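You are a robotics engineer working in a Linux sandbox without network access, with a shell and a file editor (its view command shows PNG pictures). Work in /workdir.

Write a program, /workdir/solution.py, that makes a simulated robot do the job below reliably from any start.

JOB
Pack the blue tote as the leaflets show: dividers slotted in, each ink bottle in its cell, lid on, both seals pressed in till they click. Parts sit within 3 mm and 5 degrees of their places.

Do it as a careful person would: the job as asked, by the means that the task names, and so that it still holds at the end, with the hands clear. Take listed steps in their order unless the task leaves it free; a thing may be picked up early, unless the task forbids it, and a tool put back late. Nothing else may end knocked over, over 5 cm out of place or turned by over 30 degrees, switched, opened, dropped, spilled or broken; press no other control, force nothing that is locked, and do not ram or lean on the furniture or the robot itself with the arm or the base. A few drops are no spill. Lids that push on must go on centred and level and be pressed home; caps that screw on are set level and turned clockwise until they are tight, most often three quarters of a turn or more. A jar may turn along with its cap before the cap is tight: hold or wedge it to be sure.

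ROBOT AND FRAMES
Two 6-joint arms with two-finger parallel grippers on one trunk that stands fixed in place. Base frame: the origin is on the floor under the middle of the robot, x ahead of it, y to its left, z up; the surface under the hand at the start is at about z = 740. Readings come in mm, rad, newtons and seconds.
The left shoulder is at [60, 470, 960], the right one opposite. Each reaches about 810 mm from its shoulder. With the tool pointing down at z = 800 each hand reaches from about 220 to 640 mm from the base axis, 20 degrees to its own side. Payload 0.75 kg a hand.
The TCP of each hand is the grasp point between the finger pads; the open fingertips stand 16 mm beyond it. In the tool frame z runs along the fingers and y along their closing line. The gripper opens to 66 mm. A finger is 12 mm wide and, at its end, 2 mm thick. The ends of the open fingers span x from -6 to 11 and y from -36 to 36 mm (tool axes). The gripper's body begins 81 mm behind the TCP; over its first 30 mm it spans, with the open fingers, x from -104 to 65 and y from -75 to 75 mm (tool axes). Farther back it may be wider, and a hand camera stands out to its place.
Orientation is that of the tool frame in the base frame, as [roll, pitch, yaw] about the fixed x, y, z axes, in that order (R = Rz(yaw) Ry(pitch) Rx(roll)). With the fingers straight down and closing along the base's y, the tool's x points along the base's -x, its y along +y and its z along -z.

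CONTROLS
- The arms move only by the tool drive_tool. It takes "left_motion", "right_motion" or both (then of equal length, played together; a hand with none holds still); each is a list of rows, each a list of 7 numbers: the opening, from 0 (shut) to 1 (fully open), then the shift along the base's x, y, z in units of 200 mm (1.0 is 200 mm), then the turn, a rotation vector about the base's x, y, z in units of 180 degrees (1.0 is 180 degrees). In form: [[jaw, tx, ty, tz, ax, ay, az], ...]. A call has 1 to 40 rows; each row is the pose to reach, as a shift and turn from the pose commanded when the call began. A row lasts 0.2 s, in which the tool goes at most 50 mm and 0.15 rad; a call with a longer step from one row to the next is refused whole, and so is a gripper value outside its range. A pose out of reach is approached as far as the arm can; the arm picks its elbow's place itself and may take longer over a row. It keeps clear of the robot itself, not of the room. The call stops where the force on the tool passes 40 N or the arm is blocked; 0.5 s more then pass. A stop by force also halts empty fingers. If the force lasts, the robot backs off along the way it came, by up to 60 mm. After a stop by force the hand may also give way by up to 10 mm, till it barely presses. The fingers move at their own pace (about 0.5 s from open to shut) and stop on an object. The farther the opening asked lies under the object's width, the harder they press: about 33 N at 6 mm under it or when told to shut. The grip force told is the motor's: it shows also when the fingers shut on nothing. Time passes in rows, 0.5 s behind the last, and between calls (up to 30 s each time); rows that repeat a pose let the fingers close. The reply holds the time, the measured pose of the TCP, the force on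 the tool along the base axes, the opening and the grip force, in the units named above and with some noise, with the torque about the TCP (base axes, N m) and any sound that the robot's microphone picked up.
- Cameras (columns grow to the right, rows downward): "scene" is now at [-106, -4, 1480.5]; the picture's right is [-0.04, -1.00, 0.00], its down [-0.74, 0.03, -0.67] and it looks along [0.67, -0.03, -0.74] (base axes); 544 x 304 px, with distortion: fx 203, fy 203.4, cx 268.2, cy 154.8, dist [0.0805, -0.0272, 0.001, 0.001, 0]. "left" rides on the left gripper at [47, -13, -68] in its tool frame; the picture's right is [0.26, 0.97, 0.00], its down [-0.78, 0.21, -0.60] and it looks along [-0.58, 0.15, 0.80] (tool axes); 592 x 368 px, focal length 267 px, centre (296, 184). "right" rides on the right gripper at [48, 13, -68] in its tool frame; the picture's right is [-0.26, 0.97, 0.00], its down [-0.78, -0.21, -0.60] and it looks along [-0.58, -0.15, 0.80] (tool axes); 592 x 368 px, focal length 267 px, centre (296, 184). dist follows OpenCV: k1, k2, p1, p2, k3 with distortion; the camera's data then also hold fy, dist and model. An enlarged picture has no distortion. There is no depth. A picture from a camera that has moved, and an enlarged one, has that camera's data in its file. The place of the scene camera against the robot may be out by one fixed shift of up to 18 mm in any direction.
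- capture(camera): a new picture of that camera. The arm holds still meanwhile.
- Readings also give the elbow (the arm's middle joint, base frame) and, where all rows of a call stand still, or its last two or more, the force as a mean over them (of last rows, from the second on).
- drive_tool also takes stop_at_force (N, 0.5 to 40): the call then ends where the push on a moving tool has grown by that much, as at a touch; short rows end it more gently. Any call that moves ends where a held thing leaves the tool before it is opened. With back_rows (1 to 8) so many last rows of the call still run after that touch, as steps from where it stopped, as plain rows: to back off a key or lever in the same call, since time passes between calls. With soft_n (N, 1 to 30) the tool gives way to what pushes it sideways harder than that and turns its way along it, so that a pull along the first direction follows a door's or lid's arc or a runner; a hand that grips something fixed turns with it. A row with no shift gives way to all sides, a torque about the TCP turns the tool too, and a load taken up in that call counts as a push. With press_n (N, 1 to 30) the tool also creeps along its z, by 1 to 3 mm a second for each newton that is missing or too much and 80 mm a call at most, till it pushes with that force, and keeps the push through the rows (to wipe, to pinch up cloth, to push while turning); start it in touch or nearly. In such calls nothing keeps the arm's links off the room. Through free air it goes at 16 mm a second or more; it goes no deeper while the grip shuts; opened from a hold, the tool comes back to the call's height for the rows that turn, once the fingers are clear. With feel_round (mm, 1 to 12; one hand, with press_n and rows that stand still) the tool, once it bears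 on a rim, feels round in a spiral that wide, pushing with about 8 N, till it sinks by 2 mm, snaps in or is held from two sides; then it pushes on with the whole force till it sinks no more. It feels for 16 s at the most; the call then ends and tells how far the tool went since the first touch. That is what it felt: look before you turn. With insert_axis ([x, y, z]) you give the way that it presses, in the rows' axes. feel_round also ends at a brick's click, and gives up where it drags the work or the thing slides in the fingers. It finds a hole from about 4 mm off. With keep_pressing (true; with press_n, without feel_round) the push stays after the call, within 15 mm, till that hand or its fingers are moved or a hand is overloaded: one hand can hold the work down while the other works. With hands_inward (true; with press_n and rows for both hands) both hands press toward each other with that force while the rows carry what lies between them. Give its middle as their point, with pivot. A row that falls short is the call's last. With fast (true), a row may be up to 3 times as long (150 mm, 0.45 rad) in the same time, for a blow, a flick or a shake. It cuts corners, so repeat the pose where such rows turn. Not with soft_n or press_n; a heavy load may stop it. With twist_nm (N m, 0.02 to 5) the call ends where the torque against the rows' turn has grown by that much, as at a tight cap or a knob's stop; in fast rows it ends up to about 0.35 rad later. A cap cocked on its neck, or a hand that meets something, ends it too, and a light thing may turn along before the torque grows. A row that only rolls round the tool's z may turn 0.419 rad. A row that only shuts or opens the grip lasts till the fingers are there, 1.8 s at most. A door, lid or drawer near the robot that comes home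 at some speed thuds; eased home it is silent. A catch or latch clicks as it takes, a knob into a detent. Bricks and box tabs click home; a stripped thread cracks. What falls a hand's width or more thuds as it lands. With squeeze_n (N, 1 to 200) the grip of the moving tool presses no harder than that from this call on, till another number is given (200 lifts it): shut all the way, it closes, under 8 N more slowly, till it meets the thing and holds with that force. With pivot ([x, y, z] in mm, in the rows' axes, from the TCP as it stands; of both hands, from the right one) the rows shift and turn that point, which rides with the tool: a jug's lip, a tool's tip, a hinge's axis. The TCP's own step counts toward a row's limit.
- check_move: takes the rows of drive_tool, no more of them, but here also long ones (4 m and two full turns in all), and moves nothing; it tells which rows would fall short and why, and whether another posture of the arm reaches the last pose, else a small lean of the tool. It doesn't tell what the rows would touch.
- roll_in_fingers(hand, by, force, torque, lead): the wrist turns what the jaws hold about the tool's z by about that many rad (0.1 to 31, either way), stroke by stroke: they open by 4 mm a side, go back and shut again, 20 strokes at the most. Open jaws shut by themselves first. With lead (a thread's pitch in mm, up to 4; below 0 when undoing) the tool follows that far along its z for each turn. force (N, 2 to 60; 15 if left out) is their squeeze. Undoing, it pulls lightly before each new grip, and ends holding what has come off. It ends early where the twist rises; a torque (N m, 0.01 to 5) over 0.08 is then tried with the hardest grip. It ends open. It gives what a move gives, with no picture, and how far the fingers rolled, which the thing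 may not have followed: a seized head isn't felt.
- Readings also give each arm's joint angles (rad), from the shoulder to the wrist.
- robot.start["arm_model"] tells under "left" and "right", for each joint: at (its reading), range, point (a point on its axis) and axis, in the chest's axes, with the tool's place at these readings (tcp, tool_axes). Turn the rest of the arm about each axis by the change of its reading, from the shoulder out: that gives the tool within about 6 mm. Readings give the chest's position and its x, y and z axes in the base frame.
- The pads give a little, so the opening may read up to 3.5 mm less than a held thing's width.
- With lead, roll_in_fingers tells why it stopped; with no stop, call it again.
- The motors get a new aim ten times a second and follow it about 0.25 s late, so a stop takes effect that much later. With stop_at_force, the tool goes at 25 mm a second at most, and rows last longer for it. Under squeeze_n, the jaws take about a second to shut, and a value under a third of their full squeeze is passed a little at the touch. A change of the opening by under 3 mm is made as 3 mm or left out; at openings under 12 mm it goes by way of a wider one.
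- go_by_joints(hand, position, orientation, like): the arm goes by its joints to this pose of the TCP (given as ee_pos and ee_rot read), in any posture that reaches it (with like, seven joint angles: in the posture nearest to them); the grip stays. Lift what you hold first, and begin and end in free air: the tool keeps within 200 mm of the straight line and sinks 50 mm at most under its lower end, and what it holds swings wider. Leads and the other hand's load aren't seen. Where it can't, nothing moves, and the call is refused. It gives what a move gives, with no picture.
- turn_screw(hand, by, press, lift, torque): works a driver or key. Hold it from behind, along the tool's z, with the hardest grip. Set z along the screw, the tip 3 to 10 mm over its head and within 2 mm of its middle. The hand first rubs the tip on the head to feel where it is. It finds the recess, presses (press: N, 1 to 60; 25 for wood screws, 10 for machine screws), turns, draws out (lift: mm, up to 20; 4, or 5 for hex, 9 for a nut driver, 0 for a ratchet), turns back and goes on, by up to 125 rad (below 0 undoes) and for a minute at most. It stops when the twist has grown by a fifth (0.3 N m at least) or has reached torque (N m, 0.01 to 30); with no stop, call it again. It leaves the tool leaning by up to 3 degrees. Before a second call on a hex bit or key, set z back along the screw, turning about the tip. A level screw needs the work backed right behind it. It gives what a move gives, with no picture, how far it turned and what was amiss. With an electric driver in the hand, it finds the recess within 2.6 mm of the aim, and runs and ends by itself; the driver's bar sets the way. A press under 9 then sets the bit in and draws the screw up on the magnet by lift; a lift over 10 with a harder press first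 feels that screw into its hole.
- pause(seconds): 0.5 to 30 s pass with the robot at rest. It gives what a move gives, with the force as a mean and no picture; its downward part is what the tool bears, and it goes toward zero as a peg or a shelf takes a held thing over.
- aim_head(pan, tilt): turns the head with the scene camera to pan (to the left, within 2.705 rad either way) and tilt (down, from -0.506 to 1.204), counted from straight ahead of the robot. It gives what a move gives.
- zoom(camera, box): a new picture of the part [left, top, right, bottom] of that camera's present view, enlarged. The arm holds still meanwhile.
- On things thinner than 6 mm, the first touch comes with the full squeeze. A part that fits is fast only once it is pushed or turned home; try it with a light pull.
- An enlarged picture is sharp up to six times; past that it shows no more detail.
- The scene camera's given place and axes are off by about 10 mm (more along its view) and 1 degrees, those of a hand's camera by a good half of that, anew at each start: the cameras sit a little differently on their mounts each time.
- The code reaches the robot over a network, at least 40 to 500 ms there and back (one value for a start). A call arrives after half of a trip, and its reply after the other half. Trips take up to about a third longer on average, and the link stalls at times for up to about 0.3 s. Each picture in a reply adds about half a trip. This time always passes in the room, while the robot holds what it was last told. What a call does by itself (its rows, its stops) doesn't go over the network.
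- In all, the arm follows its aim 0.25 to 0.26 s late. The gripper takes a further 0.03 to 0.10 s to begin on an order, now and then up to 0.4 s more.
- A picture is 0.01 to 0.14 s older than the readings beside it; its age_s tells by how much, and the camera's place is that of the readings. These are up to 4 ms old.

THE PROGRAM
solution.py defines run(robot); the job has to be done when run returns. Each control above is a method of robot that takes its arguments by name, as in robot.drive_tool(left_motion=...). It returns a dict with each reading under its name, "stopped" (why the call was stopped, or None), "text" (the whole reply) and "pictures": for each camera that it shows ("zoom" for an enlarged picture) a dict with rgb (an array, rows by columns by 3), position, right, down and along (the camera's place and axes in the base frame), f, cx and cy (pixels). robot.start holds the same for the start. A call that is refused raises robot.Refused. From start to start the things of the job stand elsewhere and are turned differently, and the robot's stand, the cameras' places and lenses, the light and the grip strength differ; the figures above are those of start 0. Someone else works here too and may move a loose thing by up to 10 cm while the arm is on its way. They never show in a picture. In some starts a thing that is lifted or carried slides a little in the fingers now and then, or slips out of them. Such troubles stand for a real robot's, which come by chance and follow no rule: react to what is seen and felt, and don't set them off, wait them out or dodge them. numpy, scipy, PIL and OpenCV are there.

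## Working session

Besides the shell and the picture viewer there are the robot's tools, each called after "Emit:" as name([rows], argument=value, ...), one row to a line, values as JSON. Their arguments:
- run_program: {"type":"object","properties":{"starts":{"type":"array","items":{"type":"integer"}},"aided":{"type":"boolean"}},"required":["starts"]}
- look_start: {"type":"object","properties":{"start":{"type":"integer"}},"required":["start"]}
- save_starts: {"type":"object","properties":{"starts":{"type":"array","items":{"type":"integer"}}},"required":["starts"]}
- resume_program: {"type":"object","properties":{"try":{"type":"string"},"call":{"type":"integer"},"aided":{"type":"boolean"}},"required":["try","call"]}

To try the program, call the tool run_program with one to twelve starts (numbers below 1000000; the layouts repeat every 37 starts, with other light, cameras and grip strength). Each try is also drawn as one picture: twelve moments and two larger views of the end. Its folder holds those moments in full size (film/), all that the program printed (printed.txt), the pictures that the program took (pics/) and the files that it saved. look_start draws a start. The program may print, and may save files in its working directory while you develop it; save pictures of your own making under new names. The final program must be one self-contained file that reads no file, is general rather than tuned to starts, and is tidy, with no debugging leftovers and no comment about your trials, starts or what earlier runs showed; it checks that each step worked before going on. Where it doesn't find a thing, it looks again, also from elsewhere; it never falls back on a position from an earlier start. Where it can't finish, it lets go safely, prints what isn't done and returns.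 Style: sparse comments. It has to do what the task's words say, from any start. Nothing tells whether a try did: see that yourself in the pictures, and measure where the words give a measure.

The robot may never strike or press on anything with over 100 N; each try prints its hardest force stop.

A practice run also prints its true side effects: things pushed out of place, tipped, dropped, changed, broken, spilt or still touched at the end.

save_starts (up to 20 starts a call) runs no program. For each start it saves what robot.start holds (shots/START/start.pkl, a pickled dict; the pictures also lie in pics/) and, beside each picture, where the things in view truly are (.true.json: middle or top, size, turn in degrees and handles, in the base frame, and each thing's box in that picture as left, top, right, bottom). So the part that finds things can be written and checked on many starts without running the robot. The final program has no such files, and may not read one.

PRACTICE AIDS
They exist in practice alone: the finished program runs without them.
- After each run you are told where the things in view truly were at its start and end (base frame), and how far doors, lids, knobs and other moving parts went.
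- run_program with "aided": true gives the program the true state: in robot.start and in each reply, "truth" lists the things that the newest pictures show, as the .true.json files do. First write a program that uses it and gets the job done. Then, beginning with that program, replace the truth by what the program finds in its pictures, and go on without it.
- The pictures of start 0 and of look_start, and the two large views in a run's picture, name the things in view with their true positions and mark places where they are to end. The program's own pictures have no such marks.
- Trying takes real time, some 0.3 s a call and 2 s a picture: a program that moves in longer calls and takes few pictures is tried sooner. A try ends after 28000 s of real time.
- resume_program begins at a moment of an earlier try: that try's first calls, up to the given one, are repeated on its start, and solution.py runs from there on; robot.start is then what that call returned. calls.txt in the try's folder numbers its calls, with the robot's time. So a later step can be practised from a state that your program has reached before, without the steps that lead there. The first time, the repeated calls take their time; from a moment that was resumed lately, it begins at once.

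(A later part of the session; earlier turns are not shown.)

```bash
cd /workdir; cut -c1-170 runs/025_start114/log.txt | tail -n +13 | head -120
```

```text
   fit8 tote s n[120] s0.98 d[-0.   0.2 -0.2 -0.1  0.  -0. ] sd[0.3 0.6 0.8 0.2 0.2 0.2]
   fit9 lid r+s n[50, 147] s0.89 d[-0.7  0.4 -0.  -0.3 -0.4 -0.2] sd[0.1 0.  0.1 0.1 0.1 0.1]
   fit10 lid r+s n[50, 151] s0.93 d[ 0.3  0.4  0.1 -0.3 -0.2 -0.2] sd[0.1 0.  0.1 0.1 0.1 0.1]
   bring h13 miss[ 0.6 -0.5 -2.1] F[12.2 13.8 -1.4] true[  0.   0. 107.] tilt0
   bring h0 miss[-0.4 -1.8  3.7] F[-14.1 -18.8  -1.2] true[ -1.1   0.8 100. ] tilt0
   fit11 tote r n[0] s0.00 d[0. 0. 0. 0. 0. 0.] sd
   fit12 tote s n[0] s0.00 d[ 0.  -3.1  1.   0.1  0.1  0.2] sd
   fit13 lid r+s n[49, 152] s0.85 d[ 0.5 -0.3 -0.1  0.3  0.1  0.2] sd[0.1 0.  0.1 0.1 0.1 0.1]
   fit14 lid r+s n[50, 159] s0.89 d[ 1.2 -0.   0.2  0.2  0.4  0.1] sd[0.1 0.1 0.1 0.1 0.1 0.1]
   push 5 [-0.2 -1.2  0.8] [-11.5 -13.1   0.1] [([457.0, 96.0, 837.0], 0)]
   push 10 [-0.2 -1.1  0.8] [ 0.3 -1.   7.1] [([457.0, 96.0, 837.0], 0)]
   push 15 [ 0.1 -0.9  0.6] [-6.9 -7.3  9.2] [([457.0, 97.0, 837.0], 0)]
   grip 23.4
   grip 65.9
   fit15 tote r n[0] s0.00 d[0. 0. 0. 0. 0. 0.] sd
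   fit16 tote s n[0] s0.00 d[0. 0. 0. 0. 0. 0.] sd
   fit17 lid r+s n[74, 116] s0.94 d[-0.6  0.2  0.7  0.3  0.   0.1] sd[0.1 0.  0.1 0.1 0.1 0.1]
   fit18 lid r+s n[74, 158] s0.94 d[-0.5  0.2  0.5  0.3 -0.1  0.1] sd[0.1 0.  0.1 0.1 0.1 0.1]
   TRUE lid [-0.1  1.   2. ] tilt 0 yaw 0.0 tote [458.0, 97.0, 783.0] -98.0
CHECKPOINT 642 t 1179.7 lacking []
right seal [ 444. -205.]->[437. -52.] place 14 cost 1.6 tilt 30,59 cpu 0
   fit19 seal r n[84] s0.91 d[ 0.4 -0.1  1.2 -0.2 -0.   0. ] sd[0.2 0.  0.2 0.2 0.1 0.1]
   fit20 seal r n[82] s0.95 d[ 0.3  0.2  0.1 -0.4 -0.   0. ] sd[0.3 0.1 0.3 0.4 0.1 0.1]
   grip 38.0
   grip 16.1
   fit21 lid r n[48] s1.00 d[-0.2  0.6  0.2 -0.  -0.1  0.2] sd[0.2 0.2 0.3 0.2 0.1 0.1]
   fit22 lid s n[164] s0.98 d[ 0.1 -0.4 -0.2  0.1  0.  -0. ] sd[0.3 0.6 0.7 0.2 0.2 0.1]
   fit23 seal r+s n[32, 53] s0.99 d[ 0.3 -0.  -0.8  0.2 -2.8  0. ] sd[0.1 0.1 0.1 0.4 0.4 0.6]
   fit24 seal r+s n[34, 53] s0.99 d[ 0.4 -0.  -0.8  0.3 -3.   0. ] sd[0.1 0.1 0.1 0.5 0.4 0.6]
   bring h20 miss[-0.2  0.4  0.7] F[1.  1.2 0. ] true[-147.8    0.2  110. ] tilt1
   fit25 lid r n[50] s1.00 d[ 0.2 -0.1  0.3 -0.  -0.1  0. ] sd[0.2 0.2 0.3 0.2 0.1 0.1]
   fit26 lid s n[162] s0.98 d[ 0.1 -0.3 -0.2  0.1  0.  -0. ] sd[0.3 0.6 0.7 0.1 0.2 0.1]
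   fit27 seal r+s n[32, 51] s0.88 d[ 0.  -0.1 -0.  -0.1 -0.3  0. ] sd[0.1 0.1 0.1 0.5 0.3 0.6]
   fit28 seal r+s n[32, 52] s0.90 d[ 0.  -0.1 -0.  -0.  -0.5  0. ] sd[0.1 0.1 0.1 0.5 0.4 0.6]
   bring h20 miss[ 0.5 -0.7 -0. ] F[-4.5 -2.5  0.8] true[-148.6   -0.9  110. ] tilt1
   bring h7 miss[ 1.1 -0.   1.5] F[-4.4 -2.1  0.9] true[-148.5   -1.9   98. ] tilt1
   fit29 lid r n[46] s1.00 d[ 0.9 -0.2  0.  -0.  -0.  -0. ] sd[0.2 0.2 0.3 0.2 0.1 0.1]
   fit30 lid s n[156] s0.96 d[-0.1 -0.2 -0.1  0.1  0.  -0. ] sd[0.3 0.6 0.7 0.2 0.2 0.1]
   fit31 seal r+s n[17, 38] s0.80 d[-0.2 -0.  -0.4 -0.  -0.3  0. ] sd[0.1 0.1 0.1 0.6 0.5 0.6]
   fit32 seal r+s n[12, 38] s0.77 d[ 0.   0.1 -0.7  0.1 -3.9 -0. ] sd[0.2 0.1 0.1 0.6 1.3 0.6]
   push 5 [0.3 0.3 1.5] [-2.  -1.2  3.3] [([457.0, 96.0, 837.0], 0), ([436.0, -49.0, 831.0], 2)]
   push 10 [0.4 0.3 1.4] [1.4 0.  6.7] [([457.0, 96.0, 837.0], 0), ([436.0, -49.0, 831.0], 2)]
   push 15 [0.4 0.4 1.2] [ 0.7 -0.4  9.8] [([457.0, 96.0, 837.0], 0), ([436.0, -48.0, 831.0], 2)]
   push 20 [0.4 0.3 1.1] [-6.  -2.2 13.1] [([457.0, 96.0, 837.0], 0), ([437.0, -49.0, 831.0], 2)]
   push 25 [0.4 0.2 1. ] [ 0.7  1.2 15.7] [([457.0, 96.0, 837.0], 0), ([436.0, -49.0, 831.0], 2)]
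  SOUND 679 ['heard: snap']
   push 30 [0.6 0.4 0.2] [ 6.3  3.  18.5] [([457.0, 96.0, 837.0], 0), ([437.0, -49.0, 830.0], 1)]
   push 35 [0.7 0.4 0.2] [-1.5 -0.8 21.8] [([457.0, 96.0, 837.0], 0), ([437.0, -49.0, 830.0], 0)]
   grip 27.2
   grip 65.9
   fit33 lid r n[45] s1.00 d[ 0.4  0.4  0.2  0.  -0.2  0.2] sd[0.2 0.2 0.3 0.2 0.1 0.1]
   fit34 lid s n[152] s0.96 d[-0.3 -0.1 -0.1  0.1  0.   0. ] sd[0.3 0.6 0.6 0.1 0.2 0.1]
   fit35 seal r+s n[48, 44] s0.98 d[-0.9  0.8 -0.1 -0.1  0.1  0. ] sd[0.1 0.1 0.1 0.5 0.6 0.4]
   fit36 seal r+s n[48, 46] s0.98 d[-1.1  0.7 -0.1 -0.6  1.7 -0. ] sd[0.3 0.1 0.2 0.8 1.6 2. ]
   TRUE seal [0.5 0.5 0. ] tilt 0 yaw 36.0 tote [458.0, 97.0, 783.0] -98.0
CHECKPOINT 691 t 1260.2 lacking []
Traceback (most recent call last):
  File "solution.py", line 1776, in run
    R.say(describe(m), 'cpu %.0f' % (time.process_time() - t0))
          ~~~~~~~~^^^
  File "solution.py", line 1744, in describe
    T, G = m.thing.pose @ m.take, m.goal @ m.leave
           ^^^^^^^
AttributeError: 'NoneType' object has no attribute 'thing'
```

```bash
cd /workdir; ls; ls src dev runs | head -100; wc -l src/*.py
```

```text
bak
dev
pics
runs
shots
solution.py
src
start0
dev:
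all_scene.py
build.py
colstat.pkl
colstat.py
draw.py
ed.py
edge0.py
fit_arm.py
fit_fing.py
fit_tote.py
harness.py
j0.py
kin0.py
layouts.png
layouts.py
lib0.py
m.png
mont.py
mounts.pkl
moves.py
offplan.py
offsee.py
plot.py
prog.py
rig1.pkl
rig3.pkl
rig6.pkl
showlog.py
t.py
tote_fits.pkl
x_1.py
x_2.py
x_3.py
x_4.py
x_5.py
x_close.py
x_common.py
x_id.py
x_move.py
x_spy.py

runs:
002_start1
004_start1
005_start1
006_start1
007_start1
008_start1
008_start3
008_start6
009_start39
009_start42
009_start46
009_start47
009_start48
009_start50
009_start52
009_start61
009_start65
009_start67
009_start71
009_start73
010_start1
010_start3
011_start1
012_start1
013_start1
014_start1
015_start6
016_start40
016_start43
017_start40
017_start43
018_start43
019_start43
020_start102
020_start104
020_start108
020_start74
020_start83
020_start84
020_start85
020_start87
020_start89
020_start94
021_start111
021_start114
021_start117
022_start111
023_start111
023_start114
023_start117
023_start118
024_start114
025_start114

src:
a_base.py
b_arm.py
  201 src/a_base.py
  143 src/b_arm.py
  183 src/c_shapes.py
  250 src/d_see.py
  300 src/e_plan.py
  341 src/f_room.py
  188 src/g_work.py
 1606 total
```

```bash
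cd /workdir; cat src/a_base.py src/b_arm.py
```

```text
"""Packs the blue tote: dividers, ink bottles, lid and seals.

Poses are 4x4 matrices in the base frame (mm). Every part is located by fitting its known
shape to the edges in a picture; the same fits calibrate the arms and the cameras.
"""
import functools
import itertools

import cv2
import numpy as np
from scipy.spatial import ConvexHull
from scipy.spatial.transform import Rotation

TABLE = 740.0
HANDS = ("left", "right")
SIDE = {"left": -1, "right": 1}
X, Y, Z = np.eye(3)
DEG = np.pi / 180


class Trouble(Exception):
    """A step did not work."""


def must(done, otherwise):
    if not done:
        raise Trouble(otherwise)


# ---------------------------------------------------------------- geometry

def rx(a):
    c, s = np.cos(a), np.sin(a)
    return np.array([[1, 0, 0], [0, c, -s], [0, s, c]])


def ry(a):
    c, s = np.cos(a), np.sin(a)
    return np.array([[c, 0, s], [0, 1, 0], [-s, 0, c]])


def rz(a):
    c, s = np.cos(a), np.sin(a)
    return np.array([[c, -s, 0], [s, c, 0], [0, 0, 1]])


def turn(v):
    return cv2.Rodrigues(np.array(v, float))[0]


def rotvec(R):
    v = 0.5 * np.array([R[2, 1] - R[1, 2], R[0, 2] - R[2, 0], R[1, 0] - R[0, 1]])
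    s, c = np.linalg.norm(v), (np.trace(R) - 1) / 2
    if c < -0.9:
        return Rotation.from_matrix(R).as_rotvec()
    return v * (np.arctan2(s, c) / s if s > 1e-12 else 1)


def pose(p=(0, 0, 0), R=None):
    T = np.eye(4)
    T[:3, 3] = p
    if R is not None:
        T[:3, :3] = R
    return T


def flat(x, y, yaw, z=TABLE):
    return pose((x, y, z), rz(yaw))


def inv(T):
    return pose(-T[:3, :3].T @ T[:3, 3], T[:3, :3].T)


def apply(T, P):
    return np.asarray(P, float) @ T[:3, :3].T + T[:3, 3]


def nudge(v):
    return pose(v[:3], turn(v[3:]))


def gap(A, B):
    """The shift and turn, in A's axes, that lead from A to B."""
    D = inv(A) @ B
    return np.r_[D[:3, 3], rotvec(D[:3, :3])]


def shifted(T, d):
    return pose(d) @ T


def yaw_of(T):
    return np.arctan2(T[1, 0], T[0, 0])


def wrap(a, period=2 * np.pi):
    return (a + period / 2) % period - period / 2


def unit(v):
    v = np.asarray(v, float)
    return v / (np.linalg.norm(v, axis=-1, keepdims=True) + 1e-12)


def norm(v):
    return float(np.linalg.norm(v))


# ---------------------------------------------------------------- arm kinematics

SHOULDER = {"left": np.array([60.0, 470, 960]), "right": np.array([60.0, -470, 960])}
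UPPER, FORE, HAND = float(np.hypot(60, 300)), 300.0, 199.8
CRANK = float(np.arctan2(60, 300))
TOOL_AXES = np.array([[0, 0, 1.0], [0, 1, 0], [-1, 0, 0]])
DOWN = np.diag([-1.0, 1, -1])
LOW = np.array([-2.0, -1.2, 0.2, -2.2, 0.3, -2.85])
HIGH = np.array([2.0, 1.15, 2.7, 2.2, 2.08, 2.85])


def links(hand, q):
    """Elbow, wrist and tool pose at the joint angles q."""
    side = SIDE[hand]
    base = rz(side * q[0])
    elbow = SHOULDER[hand] + base @ ry(q[1]) @ [60.0, 0, 300]
    fore = base @ ry(q[1] + q[2] - np.pi / 2)
    wrist = elbow + FORE * fore[:, 0]
    R = fore @ rx(side * q[3]) @ ry(q[4]) @ rx(side * q[5])
    return elbow, wrist, pose(wrist + HAND * R[:, 0], R @ TOOL_AXES)


def forward(hand, q):
    return links(hand, q)[2]


def inverses(hand, T):
    """Joint angles for a stack of tool poses, and how far the wrist lies from the shoulder."""
    side = SIDE[hand]
    d = T[:, :3, 3] - HAND * T[:, :3, 2] - SHOULDER[hand].astype(T.dtype)
    span = np.sqrt(np.einsum("ij,ij->i", d, d))
    r = np.clip(span, 50, UPPER + FORE - 0.1)
    azimuth, rise = np.arctan2(d[:, 1], d[:, 0]), np.arctan2(d[:, 2], np.hypot(d[:, 0], d[:, 1]))
    q1 = np.pi / 2 - CRANK - rise - np.arccos((UPPER ** 2 + r ** 2 - FORE ** 2) / (2 * UPPER * r))
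    pitch = np.arccos((FORE ** 2 + r ** 2 - UPPER ** 2) / (2 * FORE * r)) - rise
    ca, sa, cp, sp = np.cos(azimuth), np.sin(azimuth), np.cos(pitch), np.sin(pitch)
    fore = np.stack([ca * cp, sa * cp, -sp, -sa, ca, 0 * ca, ca * sp, sa * sp, cp], 1).reshape(-1, 3, 3)
    M = fore @ T[:, :3, :3]
    return np.c_[side * azimuth, q1, np.pi / 2 - q1 + pitch, side * np.arctan2(M[:, 1, 2], -M[:, 2, 2]),
                 np.arccos(np.clip(M[:, 0, 2], -1, 1)), side * np.arctan2(M[:, 0, 1], -M[:, 0, 0])], span


def inverse(hand, T):
    q, span = inverses(hand, T[None])
    return q[0] if span[0] < UPPER + FORE - 1 else None


def strain(hand, T):
    """How badly each pose suits the arm: 0 is at ease, infinite is out of reach."""
    d = T[:, :3, 3] - HAND * T[:, :3, 2] - SHOULDER[hand]
    near, cost = np.einsum("ij,ij->i", d, d) < 597 ** 2, np.full(len(T), np.inf, np.float32)
    q, span = inverses(hand, T[near].astype(np.float32))
    ease = (np.maximum(0, span - 540) / 40) ** 2 + 0.15 * q[:, 3] ** 2 + 0.03 * q[:, 5] ** 2
    cost[near] = np.where(((q > LOW) & (q < HIGH)).all(1), ease, np.inf)
    return cost


def within_reach(hand, T, span=585):
    d = T[:3, 3] - HAND * T[:3, 2] - SHOULDER[hand]
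    return shifted(T, -unit(d) * max(0, norm(d) - span))


def leaning(bearing, tilt, roll=0.0):
    """The tool points down, tilted towards the bearing; unrolled, its camera is underneath."""
    return rz(bearing) @ ry(-tilt) @ DOWN @ rz(roll)


def bearing_of(hand, p):
    return np.arctan2(p[1] - SHOULDER[hand][1], p[0] - SHOULDER[hand][0])


def jacobian(hand, q):
    """How the tool shifts and turns, in its own axes, with each joint."""
    T = forward(hand, q)
    return np.array([gap(T, forward(hand, q + 1e-5 * e)) / 1e-5 for e in np.eye(6)]).T


def loads(hand, q, extra=0.0):
    """Gravity's torque on each joint, in units of that on a level, stretched shoulder."""
    elbow, wrist, T = links(hand, q)
    side, shoulder = SIDE[hand], SHOULDER[hand]
    base = rz(side * q[0])
    fore = base @ ry(q[1] + q[2] - np.pi / 2)
    grip = T[:3, 3] - 110 * T[:3, 2] - 10 * T[:3, 0]
    masses = [(0.7, 0.3 * shoulder + 0.7 * elbow, 1), (0.75, (elbow + wrist) / 2, 2),
              (0.8, grip, 5), (extra, T[:3, 3], 5)]
    joints = [(shoulder, side * Z), (shoulder, base[:, 1]), (elbow, base[:, 1]), (wrist, side * fore[:, 0]),
              (wrist, (fore @ rx(side * q[3]))[:, 1]), (wrist, side * T[:3, 2])]
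    return np.array([sum(m * (a[1] * (p[0] - o[0]) - a[0] * (p[1] - o[1])) for m, p, last in masses if j <= last)
                     for j, (o, a) in enumerate(joints)]) / 1000




# ---------------------------------------------------------------- one arm

SAG = np.array([0, 30, 24, 110, 90, 0]) * 1e-3
PLAY = np.array([4.4, 10.8, 7.5, 2.8, 3.4, 4.5]) * 1e-3
CLOSE = np.array([0.8, 1.0, 1.5, 2.5, 2.5, 4]) * 1e-3
WANDER = np.array([0.6] * 3 + [0.002] * 3)
READING = np.array([0.1] * 3 + [0.0006] * 3)
LIMITS = np.array([[-3.0, -1.7, 0.06, -3.0, 0.1, -3.04], [3.0, 1.21, 3.0, 3.0, 2.17, 3.04]])
OPEN = 66.0


def told(reply, hand):
    return pose(reply[hand + "_ee_pos"], Rotation.from_euler("xyz", reply[hand + "_ee_rot"]).as_matrix())


def euler(T):
    return [float(a) for a in Rotation.from_matrix(T[:3, :3]).as_euler("xyz")]


def line(A, B, step=6.0):
    d, w = B[:3, 3] - A[:3, 3], rotvec(B[:3, :3] @ A[:3, :3].T)
    n = int(max(norm(d) / step, norm(w) * 400 / step)) + 1
    return [pose(A[:3, 3] + d * t, turn(w * t) @ A[:3, :3]) for t in np.arange(1, n + 1) / n]


class Arm:
    """Each joint sags under its load and lags by its play; both are learnt and commanded ahead."""

    def __init__(self, robot, hand):
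        self.robot, self.hand = robot, hand
        self.offset = np.zeros(6)
        self.jaw, self.load = OPEN, 0.0
        self.give = np.c_[SAG, PLAY, np.zeros(6)]
        self.doubt = np.array([np.diag([0.2 * s, 0.25 * p, 0.002]) ** 2 for s, p in zip(SAG, PLAY)])
        self.read(robot.start)
        self.aim, self.adrift = self.q - self.sag(self.q), True

    def read(self, reply):
        q = np.delete(np.array(reply[self.hand + "_joint angles"], float), 2)
        J = jacobian(self.hand, q) / READING[:, None]
        self.q = q + np.linalg.solve(J.T @ J + np.eye(6) / 0.001 ** 2, J.T @ (gap(forward(self.hand, q), told(reply, self.hand)) / READING))
        self.width = float(reply[self.hand + "_gripper_width"])
        self.force = np.array(reply[self.hand + "_ft_force"], float)
        self.text = reply["text"]

    def tool(self):
        return forward(self.hand, self.q + self.offset)

    def joints(self, T):
        q = inverse(self.hand, T)
        must(q is not None, "a pose is out of reach")
        return np.clip(q - self.offset, LIMITS[0], LIMITS[1])

    def sag(self, q):
        return self.give[:, 0] * loads(self.hand, q, self.load) + self.give[:, 2]

    def home(self, q):
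        """Goes to q by the joints, which also makes the commanded pose known again."""
        aim = q - self.sag(q)
        T = forward(self.hand, aim)
        self.read(self.robot.go_by_joints(hand=self.hand, position=[float(v) for v in T[:3, 3]], orientation=euler(T),
                                          like=[float(a) for a in np.insert(aim, 2, 0)]))
        self.aim, self.adrift = aim, False

    def send(self, aims, **options):
        """Plays joint commands as rows; tells whether they all ran."""
        rows, last, before = [], self.aim, forward(self.hand, self.aim)
        for aim in aims:
            T = forward(self.hand, aim)
            d = gap(before, T)
            n = int(max(norm(d[:3]) / 44, norm(d[3:]) / 0.13)) + 1
            rows += [last + (aim - last) * (i + 1) / n for i in range(n)]
            last, before = aim, T
        for i in range(0, len(rows), 40):
            origin, motion = forward(self.hand, self.aim), []
            for aim in rows[i:i + 40]:
                T = forward(self.hand, aim)
                step = np.r_[(T[:3, 3] - origin[:3, 3]) / 200, rotvec(T[:3, :3] @ origin[:3, :3].T) / np.pi]
                motion.append([self.jaw / OPEN] + [float(v) for v in step])
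            reply = self.robot.drive_tool(**{self.hand + "_motion": motion}, **options)
            self.read(reply)
            if reply["stopped"] or "out of reach" in self.text:
                self.aim, self.adrift = self.q - ("measured one" not in str(reply["stopped"])) * self.sag(self.q), True
                return False
            self.aim = aim
        return True

    def follow(self, path, learn=True, hold=2):
        """Leads the joints through path, one point a row, and ends with the play relaxed."""
        start, mark, way, aims = self.q, self.q.copy(), np.zeros(6), []
        for i, q in enumerate(path):
            ahead = path[min(i + 1, len(path) - 1)]
            moving = np.abs(ahead - mark) > CLOSE
            way = np.where(moving, np.sign(ahead - mark), way)
            mark = np.where(moving, ahead, mark)
            if i == 0:
                aims.append(start - self.sag(start) + 0.8 * way * self.give[:, 1])
            aims.append(q - self.sag(q) + way * self.give[:, 1])
        end, peak = path[-1], aims[-1]
        if not self.send(aims + [peak] * hold + [end - self.sag(end)]):
            return False
        if learn and not self.adrift:
            noise = 1e-6 + ((np.linalg.pinv(jacobian(self.hand, end)) * WANDER) ** 2).sum(1)
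            for j in np.flatnonzero(np.abs(end - start) > 0.015):
                row = np.array([loads(self.hand, end, self.load)[j], -way[j], 1])
                P = self.doubt[j] + np.diag([0, 0.03 * PLAY[j], 2e-4]) ** 2
                gain = P @ row / (row @ P @ row + noise[j])
                self.give[j] += gain * np.clip(self.q[j] - peak[j] - row @ self.give[j], -0.008, 0.008)
                self.doubt[j] = P - np.outer(gain, row @ P)
        return True

    def swing(self, *goals, pace=30.0):
        """Through joint positions, in free air."""
        path, q = [], self.q
        for goal in goals:
            poses = [forward(self.hand, q + (goal - q) * t) for t in np.linspace(0, 1, 5)]
            steps = [gap(a, b) for a, b in zip(poses, poses[1:])]
            n = int(sum(max(norm(d[:3]), 300 * norm(d[3:])) for d in steps) / pace * 1.3) + 2
            t = np.arange(1, n + 1) / n
            path += [q + (goal - q) * s for s in 0.5 * t + 0.25 * (1 - np.cos(np.pi * t))]
            q = goal
        return self.follow(path)

    def slide(self, T, step=6.0, learn=True):
        """Straight to the tool pose T."""
        return self.follow([self.joints(P) for P in line(self.tool(), T, step)], learn)

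    def settle(self, T, within=0.7, tries=6, point=(0, 0, 0), learn=True):
        """Corrects till the given point of the tool is where T has it; height counts half."""
        goal, extra = self.joints(T), np.zeros(6)
        for i in range(tries + 1):
            miss = apply(self.tool(), point) - apply(T, point)
            if i == tries or norm(miss * [1, 1, 0.5]) < within * (1 + 0.1 * i) and norm(gap(T, self.tool())[3:]) < 0.015:
                return miss
            self.follow([goal + extra], learn, hold=1)
            extra += 0.25 * (goal - self.q)

    def grip(self, opening, rows=4, **options):
        self.jaw = float(np.clip(opening, 0, OPEN))
        self.send([self.aim] * rows, **options)
        return self.width
```

```bash
cd /workdir; cat src/c_shapes.py src/d_see.py
```

```text
# ---------------------------------------------------------------- shapes

class Solid:
    """A convex body."""

    def __init__(self, corners):
        self.corners = np.array(corners, float)
        self.hull = ConvexHull(self.corners)
        self.planes = np.unique(self.hull.equations.round(5), axis=0)
        self.middle = (self.corners.min(0) + self.corners.max(0)) / 2
        self.radius = np.linalg.norm(self.corners - self.middle, axis=1).max()

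    def distance(self, P):
        return (P @ self.planes[:, :3].T + self.planes[:, 3]).max(-1)

    def hides(self, eye, P, grow):
        a, b = (Q @ self.planes[:, :3].T + self.planes[:, 3] - grow for Q in (eye, P))
        t = a / np.where(a == b, 1e-9, a - b)
        enter, leave = np.where(a > 0, t, 0).max(1), np.where(b > 0, t, 1).min(1)
        return (enter < leave) & ~((a > 0) & (b > 0)).any(1)

    def skin(self, step):
        """Points on the surface, about step apart."""
        P = []
        for tri in self.corners[self.hull.simplices]:
            n = int(np.ptp(tri, axis=0).max() / step * 2) + 1
            P.append(np.array([(i, j, n - i - j) for i in range(n + 1) for j in range(n + 1 - i)]) @ tri / n)
        P = np.vstack([self.corners] + P)
        return P[np.unique(np.round(P / step), axis=0, return_index=True)[1]]


def block(xs, ys, zs):
    return Solid(list(itertools.product(xs, ys, zs)))


def lathe(profile):
    return Solid([(r * np.cos(a), r * np.sin(a), z) for r, z in profile for a in np.arange(16) * np.pi / 8])


def stroke(a, b, outward, step=5.0):
    """Edge samples: point, direction, and the way that leads off the face."""
    a, b = np.array(a, float), np.array(b, float)
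    n = max(1, round(norm(b - a) / step))
    return np.array([np.r_[a + (b - a) * (i + 0.5) / n, unit(b - a), outward] for i in range(n)])


def rims(corners, across, step=4.0):
    """Both rims of a plate, each sample with the normals of its two faces; the corners run round across."""
    corners, rows = np.array(corners, float), []
    for a, b in zip(corners, np.roll(corners, -1, 0)):
        side = unit(np.cross(b - a, across))
        for d in (across, -across):
            samples = stroke(a + d, b + d, unit(side + unit(d)), step)
            rows.append(np.c_[samples, np.tile(np.r_[side, unit(d)], (len(samples), 1))])
    return np.vstack(rows)


def slab(hx, hy, low, high, step=5.0):
    return rims([(x, y, (low + high) / 2) for x, y in ((-hx, -hy), (hx, -hy), (hx, hy), (-hx, hy))], Z * (high - low) / 2, step)


def frame(hx, hy, z, way=1, step=5.0):
    return np.vstack([stroke((-hx, s * hy, z), (hx, s * hy, z), s * way * Y, step) for s in (1, -1)]
                     + [stroke((s * hx, -hy, z), (s * hx, hy, z), s * way * X, step) for s in (1, -1)])


def ring(r, z, x=0.0, way=1, n=24):
    a = np.arange(n) * 2 * np.pi / n
    c, s, o = np.cos(a), np.sin(a), np.zeros(n)
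    return np.c_[x + r * c, r * s, o + z, -s, c, o, way * c, way * s, o]


def outline(profile, eye, step):
    """The silhouette of a convex turned body as seen from eye."""
    r, z = np.array([(0, profile[0][1])] + profile + [(0, profile[-1][1])], float).T
    normal = unit(np.c_[np.diff(z), -np.diff(r)])
    cos = (r[1:] - normal[:, 1] * (eye[2] - z[1:]) / np.maximum(normal[:, 0], 1e-9)) / np.hypot(eye[0], eye[1])
    limit, rows = np.arccos(np.clip(cos, -1, 1)), []
    for i in range(1, len(profile) + 1):
        for s in (1, -1):
            n = int(abs(limit[i] - limit[i - 1]) * r[i] / step)
            out = unit(normal[i] + normal[i - 1])
            rows += [(s * (limit[i - 1] + (limit[i] - limit[i - 1]) * (k + 0.5) / n), r[i], z[i], 0, 1, 0, *out) for k in range(n)]
            dr, dz = r[i + 1] - r[i], z[i + 1] - z[i]
            n = max(1, round(np.hypot(dr, dz) / step)) if 0 < limit[i] < np.pi and dz else 0
            rows += [(s * limit[i], r[i] + dr * (k + 0.5) / n, z[i] + dz * (k + 0.5) / n, dr, 0, dz, *normal[i]) for k in range(n)]
    a, r, z, dr, da, dz, nr, nz = np.reshape(rows, (-1, 8)).T
    c, s = np.cos(a + np.arctan2(eye[1], eye[0])), np.sin(a + np.arctan2(eye[1], eye[0]))
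    return np.c_[r * c, r * s, z, unit(np.c_[dr * c - da * s, dr * s + da * c, dz]), nr * c, nr * s, nz]


class Shape:
    def __init__(self, name, colour, solids, edges=(), plates=(), profiles=(), step=3.0):
        self.name, self.colour, self.solids, self.profiles, self.step = name, colour, solids, profiles, step
        self.lines, self.plates = np.vstack([np.zeros((0, 9)), *edges]), np.vstack([np.zeros((0, 15)), *plates])
        self.corners = np.vstack([s.corners for s in solids])
        self.middle = (self.corners.min(0) + self.corners.max(0)) / 2
        self.radius = np.linalg.norm(self.corners - self.middle, axis=1).max()
        self.turns = np.array([pose(R=rz(a)) for a in np.linspace(0, 2 * np.pi, 24 if profiles else 2, False)])

    def skin(self):
        return np.vstack([s.skin(min(10, self.radius / 5)) for s in self.solids])

    def core(self):
        """Points a little inside the surface."""
        P = np.vstack([s.middle + 0.7 * (s.skin(self.radius / 5) - s.middle) for s in self.solids])
        return P[::len(P) // 120 + 1]

    def edges(self, eye):
        P, ray = self.plates, eye - self.plates[:, :3]
        contour = (P[:, 9:12] * ray).sum(1) * (P[:, 12:] * ray).sum(1) < 0
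        return np.vstack([self.lines, P[contour, :9]] + [outline(p, eye, self.step) for p in self.profiles])

    def hides(self, eye, P, grow):
        hit = np.zeros(len(P), bool)
        rays = unit(P - eye)
        for s in self.solids:
            near = ~hit & (np.linalg.norm(np.cross(rays, s.middle - eye), axis=1) < s.radius + 2 * abs(grow))
            if near.any():
                hit[near] = s.hides(eye, P[near], grow)
        return hit


RIM, FLOOR, HOLE, PITCH = 86.0, 4.0, 148.0, 64.0
SIGNS = list(itertools.product((1, -1), repeat=2))

TOTE = Shape("tote", "blue",
             [block((-132, 132), (-68, 68), (0, FLOOR))]
             + [block((-134, 134), (64 * s, 70 * s), (0, RIM)) for s in (1, -1)]
             + [block((128 * s, 134 * s), (-70, 70), (0, RIM)) for s in (1, -1)]
             + [block((134 * s, 162 * s), (-40, 40), (RIM - 8, RIM)) for s in (1, -1)],
             [frame(128, 64, RIM, -1)]
             + [stroke((-134, 70 * s, RIM), (134, 70 * s, RIM), s * Y) for s in (1, -1)]
             + [stroke((162 * s, -40, RIM), (162 * s, 40, RIM), s * X) for s in (1, -1)]
             + [stroke((136 * s, 40 * t, RIM), (162 * s, 40 * t, RIM), t * Y) for s, t in SIGNS]
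             + [stroke((134 * s, 42 * t, RIM), (134 * s, 70 * t, RIM), s * X) for s, t in SIGNS])

BODY = [(25, 0), (26, 1.2), (26, 44), (24.6, 47), (20, 50), (13, 53.5)]
CAP = [(15, 53.3), (15, 72.6)]
BOTTLE = {c: Shape(c + " bottle", c, [lathe(BODY), lathe(CAP)], profiles=[BODY, CAP])
          for c in ("green", "yellow", "black", "red")}
HEAD, STEM = [(9, 16), (9, 30.4), (7.6, 32)], [(1.5, 0), (3, 3), (3, 16)]
SEAL = Shape("seal", "orange", [lathe(HEAD), lathe(STEM)], profiles=[HEAD, STEM], step=1.2)
LID = Shape("lid", "grey", [block((-162, 162), (-70, 70), (8, 12)), block((-45, 45), (-7.3, 7.3), (12, 34)),
                            block((-127, 127), (-63, 63), (0, 8))],
            [frame(44.5, 6.2, 34), ring(3.9, 12, HOLE, -1, 12), ring(3.9, 12, -HOLE, -1, 12)], [slab(162, 70, 8, 12)])
RACK = Shape("rack", "card", [block((-150, 150), (-50, 50), (0, 8))]
             + [block((x - 6, x + 6), (-48, 48), (8, 20)) for x in (-113, -39, 39, 113)], plates=[slab(150, 50, 0, 8)])
HOLDER = Shape("holder", "card", [block((-48, 48), (-17, 17), (0, 22))], plates=[slab(48, 17, 0, 22, 3)])


def divider(name, half, bottom, top):
    corners = [(-half, 8), (3 - half, 0), *bottom, (half - 3, 0), (half, 8), (half, 52), *top, (-half, 52)]
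    solid = Solid([(x, y, z) for x, z in corners for y in (-2, 2)])
    return Shape(name, "card", [solid], plates=[rims([(x, 0, z) for x, z in corners], -2 * Y, 3)])


LONG = divider("long divider", 125, [], [(x + d, z) for x in (PITCH, 0, -PITCH)
                                         for d, z in ((4, 52), (2.4, 49), (2.4, 26), (-2.4, 26), (-2.4, 49), (-4, 52))])
SHORT = divider("short divider", 61, [(-4.5, 0), (-2.4, 3), (-2.4, 27), (2.4, 27), (2.4, 3), (4.5, 0)], [])
TRUNK = Shape("trunk", None, [block((-300, 180), (-640, 640), (700, 840))])

FINGER = [(x, y, z) for xs, ys, z in (((-2, 8), (0, 1.5), 15.5), ((-21.5, 18), (0, 25), -40)) for x in xs for y in ys]
KNUCKLE = [(x, y, z) for xs, ys, z in (((-20, 18), (0, 23), -35), ((-26, 28), (0, 28), -48), ((-28, 28), (0, 30), -81))
           for x in xs for y in ys]
HOUSING = [block((-30, 30), (-75, 75), (-111, -81)), block((-104, -30), (-24, 24), (-135, -81)),
           block((-35, 35), (-35, 35), (-200, -111)), block((30, 66), (-26, 26), (-100, -68))]


@functools.lru_cache(None)
def gripper(opening, fingers_only=False):
    solids, edges = [] if fingers_only else list(HOUSING), []
    for s in (1, -1):
        place = lambda p: (p[0], s * (opening / 2 + p[1]), p[2])
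        solids += [Solid([place(p) for p in part]) for part in (FINGER, KNUCKLE)]
        edges += [stroke(place((8.44, 2.33, 14)), place((13.63, 13.93, -12)), s * Y, 1.5),
                  stroke(place((-1, 0, 15.5)), place((7, 0, 15.5)), Z, 1.0),
                  stroke(place((-2.49, 0.14, 13)), place((-14.46, 3.49, -20)), -s * Y, 1.5)]
    return Shape("gripper", None, solids, edges)


# ---------------------------------------------------------------- pictures

# Each colour is a stretch in (log red/green, log blue/green), with its width.
HUES = {"table": ((0.24, -0.05), (0.40, -0.12), 0.10), "red": ((0.62, -0.05), (1.7, -0.2), 0.16),
        "orange": ((0.6, -0.42), (1.0, -1.6), 0.19), "card": ((0.11, -0.28), (0.33, -0.68), 0.15),
        "yellow": ((0.05, -0.5), (0.3, -2.0), 0.17), "green": ((-0.35, -0.22), (-1.3, -0.8), 0.19),
        "blue": ((-0.15, 0.09), (-0.5, 0.32), 0.13), "grey": ((0.02, 0.0), (-0.08, 0.02), 0.11)}
TABLE_HUE = np.array([0.30, -0.08])


def chroma(rgb):
    level = np.log(np.asarray(rgb, np.float32) + 6)
    return level[..., ::2] - level[..., 1:2]


def hue_charts():
    """For each colour, how well each hue fits it, on a grid of 0.01 from -3 on."""
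    hue, like = np.stack(np.meshgrid(*[np.arange(-3, 3, 0.01)] * 2), -1), {}
    for colour, (a, b, width) in HUES.items():
        along = np.subtract(b, a)
        t = np.clip((hue - a) @ along / (along @ along), 0, 1)
        like[colour] = 1 / (1 + (((hue - a - t[..., None] * along) / width) ** 2).sum(-1) ** 2)
    best = np.max(list(like.values()), 0)
    return {colour: (v * v / best).astype(np.float32) for colour, v in like.items()}


CHARTS = hue_charts()


def lookup(image, uv):
    at = (uv - 0.5).astype(np.float32)
    return cv2.remap(image, at[..., 0], at[..., 1], cv2.INTER_LINEAR, borderMode=cv2.BORDER_REPLICATE)


def camera_of(picture):
    u, _, v = np.linalg.svd(np.c_[picture["right"], picture["down"], picture["along"]])
    return pose(picture["position"], u @ v)


class View:
    """A picture, its camera's pose, and the bodies that stood in the room at the time."""

    def __init__(self, picture, camera, q=None):
        self.rgb = np.asarray(picture["rgb"], np.float32)
        self.f, self.centre = picture["f"], np.array([picture["cx"], picture["cy"]])
        self.size = np.array(self.rgb.shape[1::-1])
        self.camera, self.q, self.pose = camera, q, camera_of(picture)
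        self.bodies, self.cast, self.level, self.maps = [], np.zeros(2, np.float32), 160.0, {}

    def project(self, P):
        C = (np.asarray(P, float) - self.pose[:3, 3]) @ self.pose[:3, :3]
        return self.centre + self.f * C[..., :2] / np.maximum(C[..., 2:], 5)

    def inside(self, uv, margin=2):
        return ((uv > margin) & (uv < self.size - margin)).all(-1)

    def covered(self, P, but=None, grow=1.0):
        hit = np.zeros(len(P), bool)
        for owner, shape, T in self.bodies:
            if owner is not but:
                hit |= shape.hides(apply(inv(T), self.pose[:3, 3]), apply(inv(T), P), grow)
        return hit

    def blot(self, image, P):
        """Clears the image where the convex body with these corners shows."""
        C = apply(inv(self.pose), P)
        ahead, behind = C[C[:, 2] > 10], C[C[:, 2] <= 10]
        if len(ahead):
            C = np.vstack([ahead] + [a + (b - a) * (a[2] - 10) / (a[2] - b[2]) for a in ahead for b in behind])
            uv = self.centre + self.f * C[:, :2] / C[:, 2:]
            outline = cv2.convexHull(np.clip(uv, -30000, 30000).astype(np.int32))
            cv2.fillConvexPoly(image, outline, 0)
            cv2.polylines(image, [outline], True, 0, 3)

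    def member(self, colour):
        if colour not in self.maps:
            rgb = cv2.GaussianBlur(self.rgb, (0, 0), 0.7)
            like = lookup(CHARTS["grey" if colour == "black" else colour], (chroma(rgb) - self.cast + 3) * 100)
            if colour == "black":
                like = np.maximum(like / (1 + (rgb[..., 0] / (1.5 * self.level)) ** 8), 1 / (1 + (rgb.max(2) / (0.3 * self.level)) ** 6))
            self.maps[colour] = like
        return self.maps[colour]

    def steps(self, uv, normal, reach, colour, keep=4):
        """The strongest colour steps along each normal: their places and how much they look like the part's edge."""
        s = np.arange(-reach - 2, reach + 2.1, 0.5)
        rays, side = uv[:, None] + s[:, None] * normal[:, None], normal[:, None, ::-1] * [1, -1]
        rgb = sum(lookup(self.rgb, rays + k * side) for k in (-1.5, 0, 1.5)) / 3
        g = np.linalg.norm(rgb[:, 2:] - rgb[:, :-2], axis=2)
        a, b, c = g[:, 2:-4], g[:, 3:-3], g[:, 4:-2]
        weight = np.where((b >= a) & (b > c), b * b / (b * b + 60), 0)
        if colour:
            own, light = lookup(self.member(colour), rays), rgb.sum(2)
            darker = np.where(light[:, 7:-1] < light[:, 1:-7], 0.9, 0.4)
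            weight = weight * (0.1 + 0.9 * np.sqrt(own[:, 1:-7])) * np.maximum(1 - own[:, 7:-1], darker)
        place = s[4:-4] + np.clip(0.25 * (a - c) / np.minimum(a - 2 * b + c, -1e-6), -0.25, 0.25)
        best = np.argsort(-(weight + 1e-4 * b * (weight > 0)), 1)[:, :keep]
        return np.take_along_axis(place, best, 1), np.take_along_axis(weight, best, 1)


class Fit:
    """The pose of a shape that best explains the edges in some views, given a prior pose and its covariance."""

    def __init__(self, shape, prior, doubt, views, but=None):
        self.shape, self.views, self.but = shape, views, but
        w, V = np.linalg.eigh(doubt)
        self.root = V * np.sqrt(np.maximum(w, 1e-12))
        self.pose, self.count, self.expected, self.share, self.info = prior, 0, 0, 0.0, np.zeros((6, 6))
        self.matched = [0] * len(views)
        rng = np.random.default_rng(0)
        for reach, blur, draws in ((1, 0.3, 2500), (0.5, 0.15, 1500), (0.15, 0.06, 0), (0.05, 0, 0), (0, 0, 0)):
            rows = [r for r in (self.sample(k, reach) for k in range(len(views))) if r]
            if not rows:
                self.count, self.share = 0, 0.0
                return
            J, place, weight, spread, source = (np.concatenate(c) for c in zip(*rows))
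            A, width = J @ self.root, np.maximum(0.6, blur * spread)
            trust = np.minimum(1, 25 / np.bincount(source))[source]
            back = np.linalg.solve(self.root, gap(self.pose, prior))
            starts = [np.zeros(6)]
            if draws:
                tries, some = rng.normal(size=(draws, 6)) * 1.15 * reach, slice(None, None, len(A) // 100 + 1)
                miss = ((place[some] - (tries @ A[some].T)[..., None]) / width[some, None]).astype(np.float32)
                starts += list(tries[np.argsort(-(weight[some] / (1 + miss * miss) ** 2).max(2).sum(1))[:10]])
            _, z, pull = max((self.climb(z, A, place, weight, width, trust, back) for z in starts), key=lambda r: r[0])
            self.pose = self.pose @ nudge(self.root @ z)
        good = pull > 0.45
        self.count, self.expected, self.share = int(good.sum()), len(good), float(good.mean())
        self.matched = [int(good[source == k].sum()) for k in range(len(views))]
        self.info = (J.T * good * trust) @ J / 0.5 ** 2
        self.doubt = self.root @ np.linalg.inv(self.root.T @ self.info @ self.root + np.eye(6)) @ self.root.T

    def visible(self, view):
        eye = apply(inv(self.pose), view.pose[:3, 3])
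        E = self.shape.edges(eye)
        P = apply(self.pose, E[:, :3])
        seen = view.inside(view.project(P))
        if self.shape.colour:
            seen &= ~self.shape.hides(eye, E[:, :3], -0.4) & ~view.covered(P, self.but)
        return E[seen]

    def sample(self, k, reach):
        view = self.views[k]
        E = self.visible(view)
        if len(E) < 4:
            return None
        at = lambda P, T=self.pose: view.project(apply(T, P))
        uv = at(E[:, :3])
        normal = unit(at(E[:, :3] + 0.1 * E[:, 3:6]) - uv)[:, ::-1] * [1, -1]
        normal *= np.where(((at(E[:, :3] + 0.1 * E[:, 6:]) - uv) * normal).sum(1) < 0, -1, 1)[:, None]
        J = np.array([((at(E[:, :3], self.pose @ nudge(1e-4 * e)) - uv) * normal).sum(1) / 1e-4 for e in np.eye(6)]).T
        spread = np.minimum(np.linalg.norm(J @ self.root, axis=1), 20)
        span = int(3 + 2.7 * reach * np.percentile(spread, 90))
        return (J, *view.steps(uv, normal, span, self.shape.colour), spread, np.full(len(E), k))

    @staticmethod
    def climb(z, A, place, weight, width, trust, back):
        for i in range(10):
            sigma = np.maximum(0.6, width * max(0.45, 0.85 ** i))
            like = weight * np.exp(-0.5 * ((place - (A @ z)[:, None]) / sigma[:, None]) ** 2)
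            share = like / (like.sum(1, keepdims=True) + 0.15)
            scale = trust / sigma ** 2
            z = np.linalg.solve((A.T * share.sum(1) * scale) @ A + np.eye(6), A.T @ ((share * place).sum(1) * scale) + back)
        return like.max(1) @ trust - 0.15 * norm(z - back) ** 2, z, share.max(1)


def spread(x, y, z, about_x, about_y, about_z):
    """A covariance from standard deviations in mm and degrees."""
    return np.diag([x, y, z, about_x * DEG, about_y * DEG, about_z * DEG]) ** 2


def resting(thing, mm, deg, lean=0.15):
    """The covariance, in its own frame, of a thing that may have slid and turned on a level surface, or in its slot."""
    if thing.shape in (LONG, SHORT):
        return spread(mm, 0.3, 0.5, 0.7, 0.15, 0.15)
    return moved(spread(mm, mm, 0.6, lean, lean, deg), inv(pose(apply(thing.pose, thing.shape.middle))) @ thing.pose)


def moved(doubt, T):
    """The covariance of a frame that rides at T on the frame with the given one."""
    J = np.array([gap(T, nudge(1e-5 * e) @ T) / 1e-5 for e in np.eye(6)]).T
    return J @ doubt @ J.T


# ---------------------------------------------------------------- calibration

class Rig:
    """Joint offsets, camera mounts and the scene camera's error, solved from views of the tote and the fingers."""

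    SLOT = {"left": np.arange(12), "right": np.arange(12, 24), "scene": np.arange(24, 30), "tote": np.arange(30, 33)}
    PRIOR = np.array(([1.2 * DEG, 0.5 * DEG, 0.6 * DEG, 2 * DEG, 2 * DEG, 3 * DEG] + [4, 4, 9] + [0.7 * DEG] * 3) * 2
                     + [13, 13, 20] + [0.9 * DEG] * 3 + [40, 40, 5 * DEG])

    def __init__(self, start):
        self.mount = {hand: inv(told(start, hand)) @ camera_of(start["pictures"][hand]) for hand in HANDS}
        self.x, self.doubt, self.seen = np.zeros(33), np.diag(self.PRIOR ** 2), []
        self.head = self.anchor = np.eye(4)

    def offset(self, hand):
        return self.x[self.SLOT[hand][:6]]

    def lens(self, hand, x=None):
        return self.mount[hand] @ nudge((self.x if x is None else x)[self.SLOT[hand][6:]])

    def camera(self, name, q, x=None):
        x = self.x if x is None else x
        if name == "scene":
            return self.head @ nudge(x[24:30])
        return forward(name, q + x[self.SLOT[name][:6]]) @ self.lens(name, x)

    def tote(self, x=None):
        return self.anchor @ flat(*(self.x if x is None else x)[30:], 0)

    def predict(self, name, q, fingers, x):
        return inv(self.lens(name, x)) if fingers else inv(self.camera(name, q, x)) @ self.tote(x)

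    def slopes(self, name, q, fingers):
        T, J = self.predict(name, q, fingers, self.x), np.zeros((6, 33))
        for i in np.r_[self.SLOT[name], self.SLOT["tote"]]:
            J[:, i] = gap(T, self.predict(name, q, fingers, self.x + 1e-5 * (np.arange(33) == i))) / 1e-5
        return T, J

    def learn(self, view, thing):
        """Fits the tote or the view's own fingers and takes the result in."""
        shape = thing.shape
        key = view.camera, view.q, shape is not TOTE
        T, J = self.slopes(*key)
        fit = Fit(shape, view.pose @ T, 1.5 * J @ self.doubt @ J.T + spread(1, 1, 1, 0.3, 0.3, 0.3), [view], thing)
        if fit.share < 0.6 or fit.count < 40:
            return False
        T = inv(view.pose) @ fit.pose
        jitter = spread(0.03, 0.03, 0.03, 0.02, 0.02, 0.02)
        if view.camera in HANDS and shape is TOTE:
            jitter += J[:, self.SLOT[view.camera][:6]] @ J[:, self.SLOT[view.camera][:6]].T * 6e-4 ** 2
        self.seen.append((key, T, np.linalg.solve(np.eye(6) + fit.info @ jitter, fit.info)))
        self.solve()
        return True

    def solve(self):
        for i in range(2):
            H, g = np.diag(self.PRIOR ** -2), -self.x / self.PRIOR ** 2
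            for k, (key, T, info) in enumerate(self.seen):
                now, J = self.slopes(*key)
                miss = gap(now, T)
                w = 1.0 if i == 0 and k == len(self.seen) - 1 else 1 / (1 + miss @ info @ miss / 40)
                H, g = H + w * J.T @ info @ J, g + w * J.T @ info @ miss
            self.doubt = np.linalg.inv(H)
            self.x = self.x + self.doubt @ g
```

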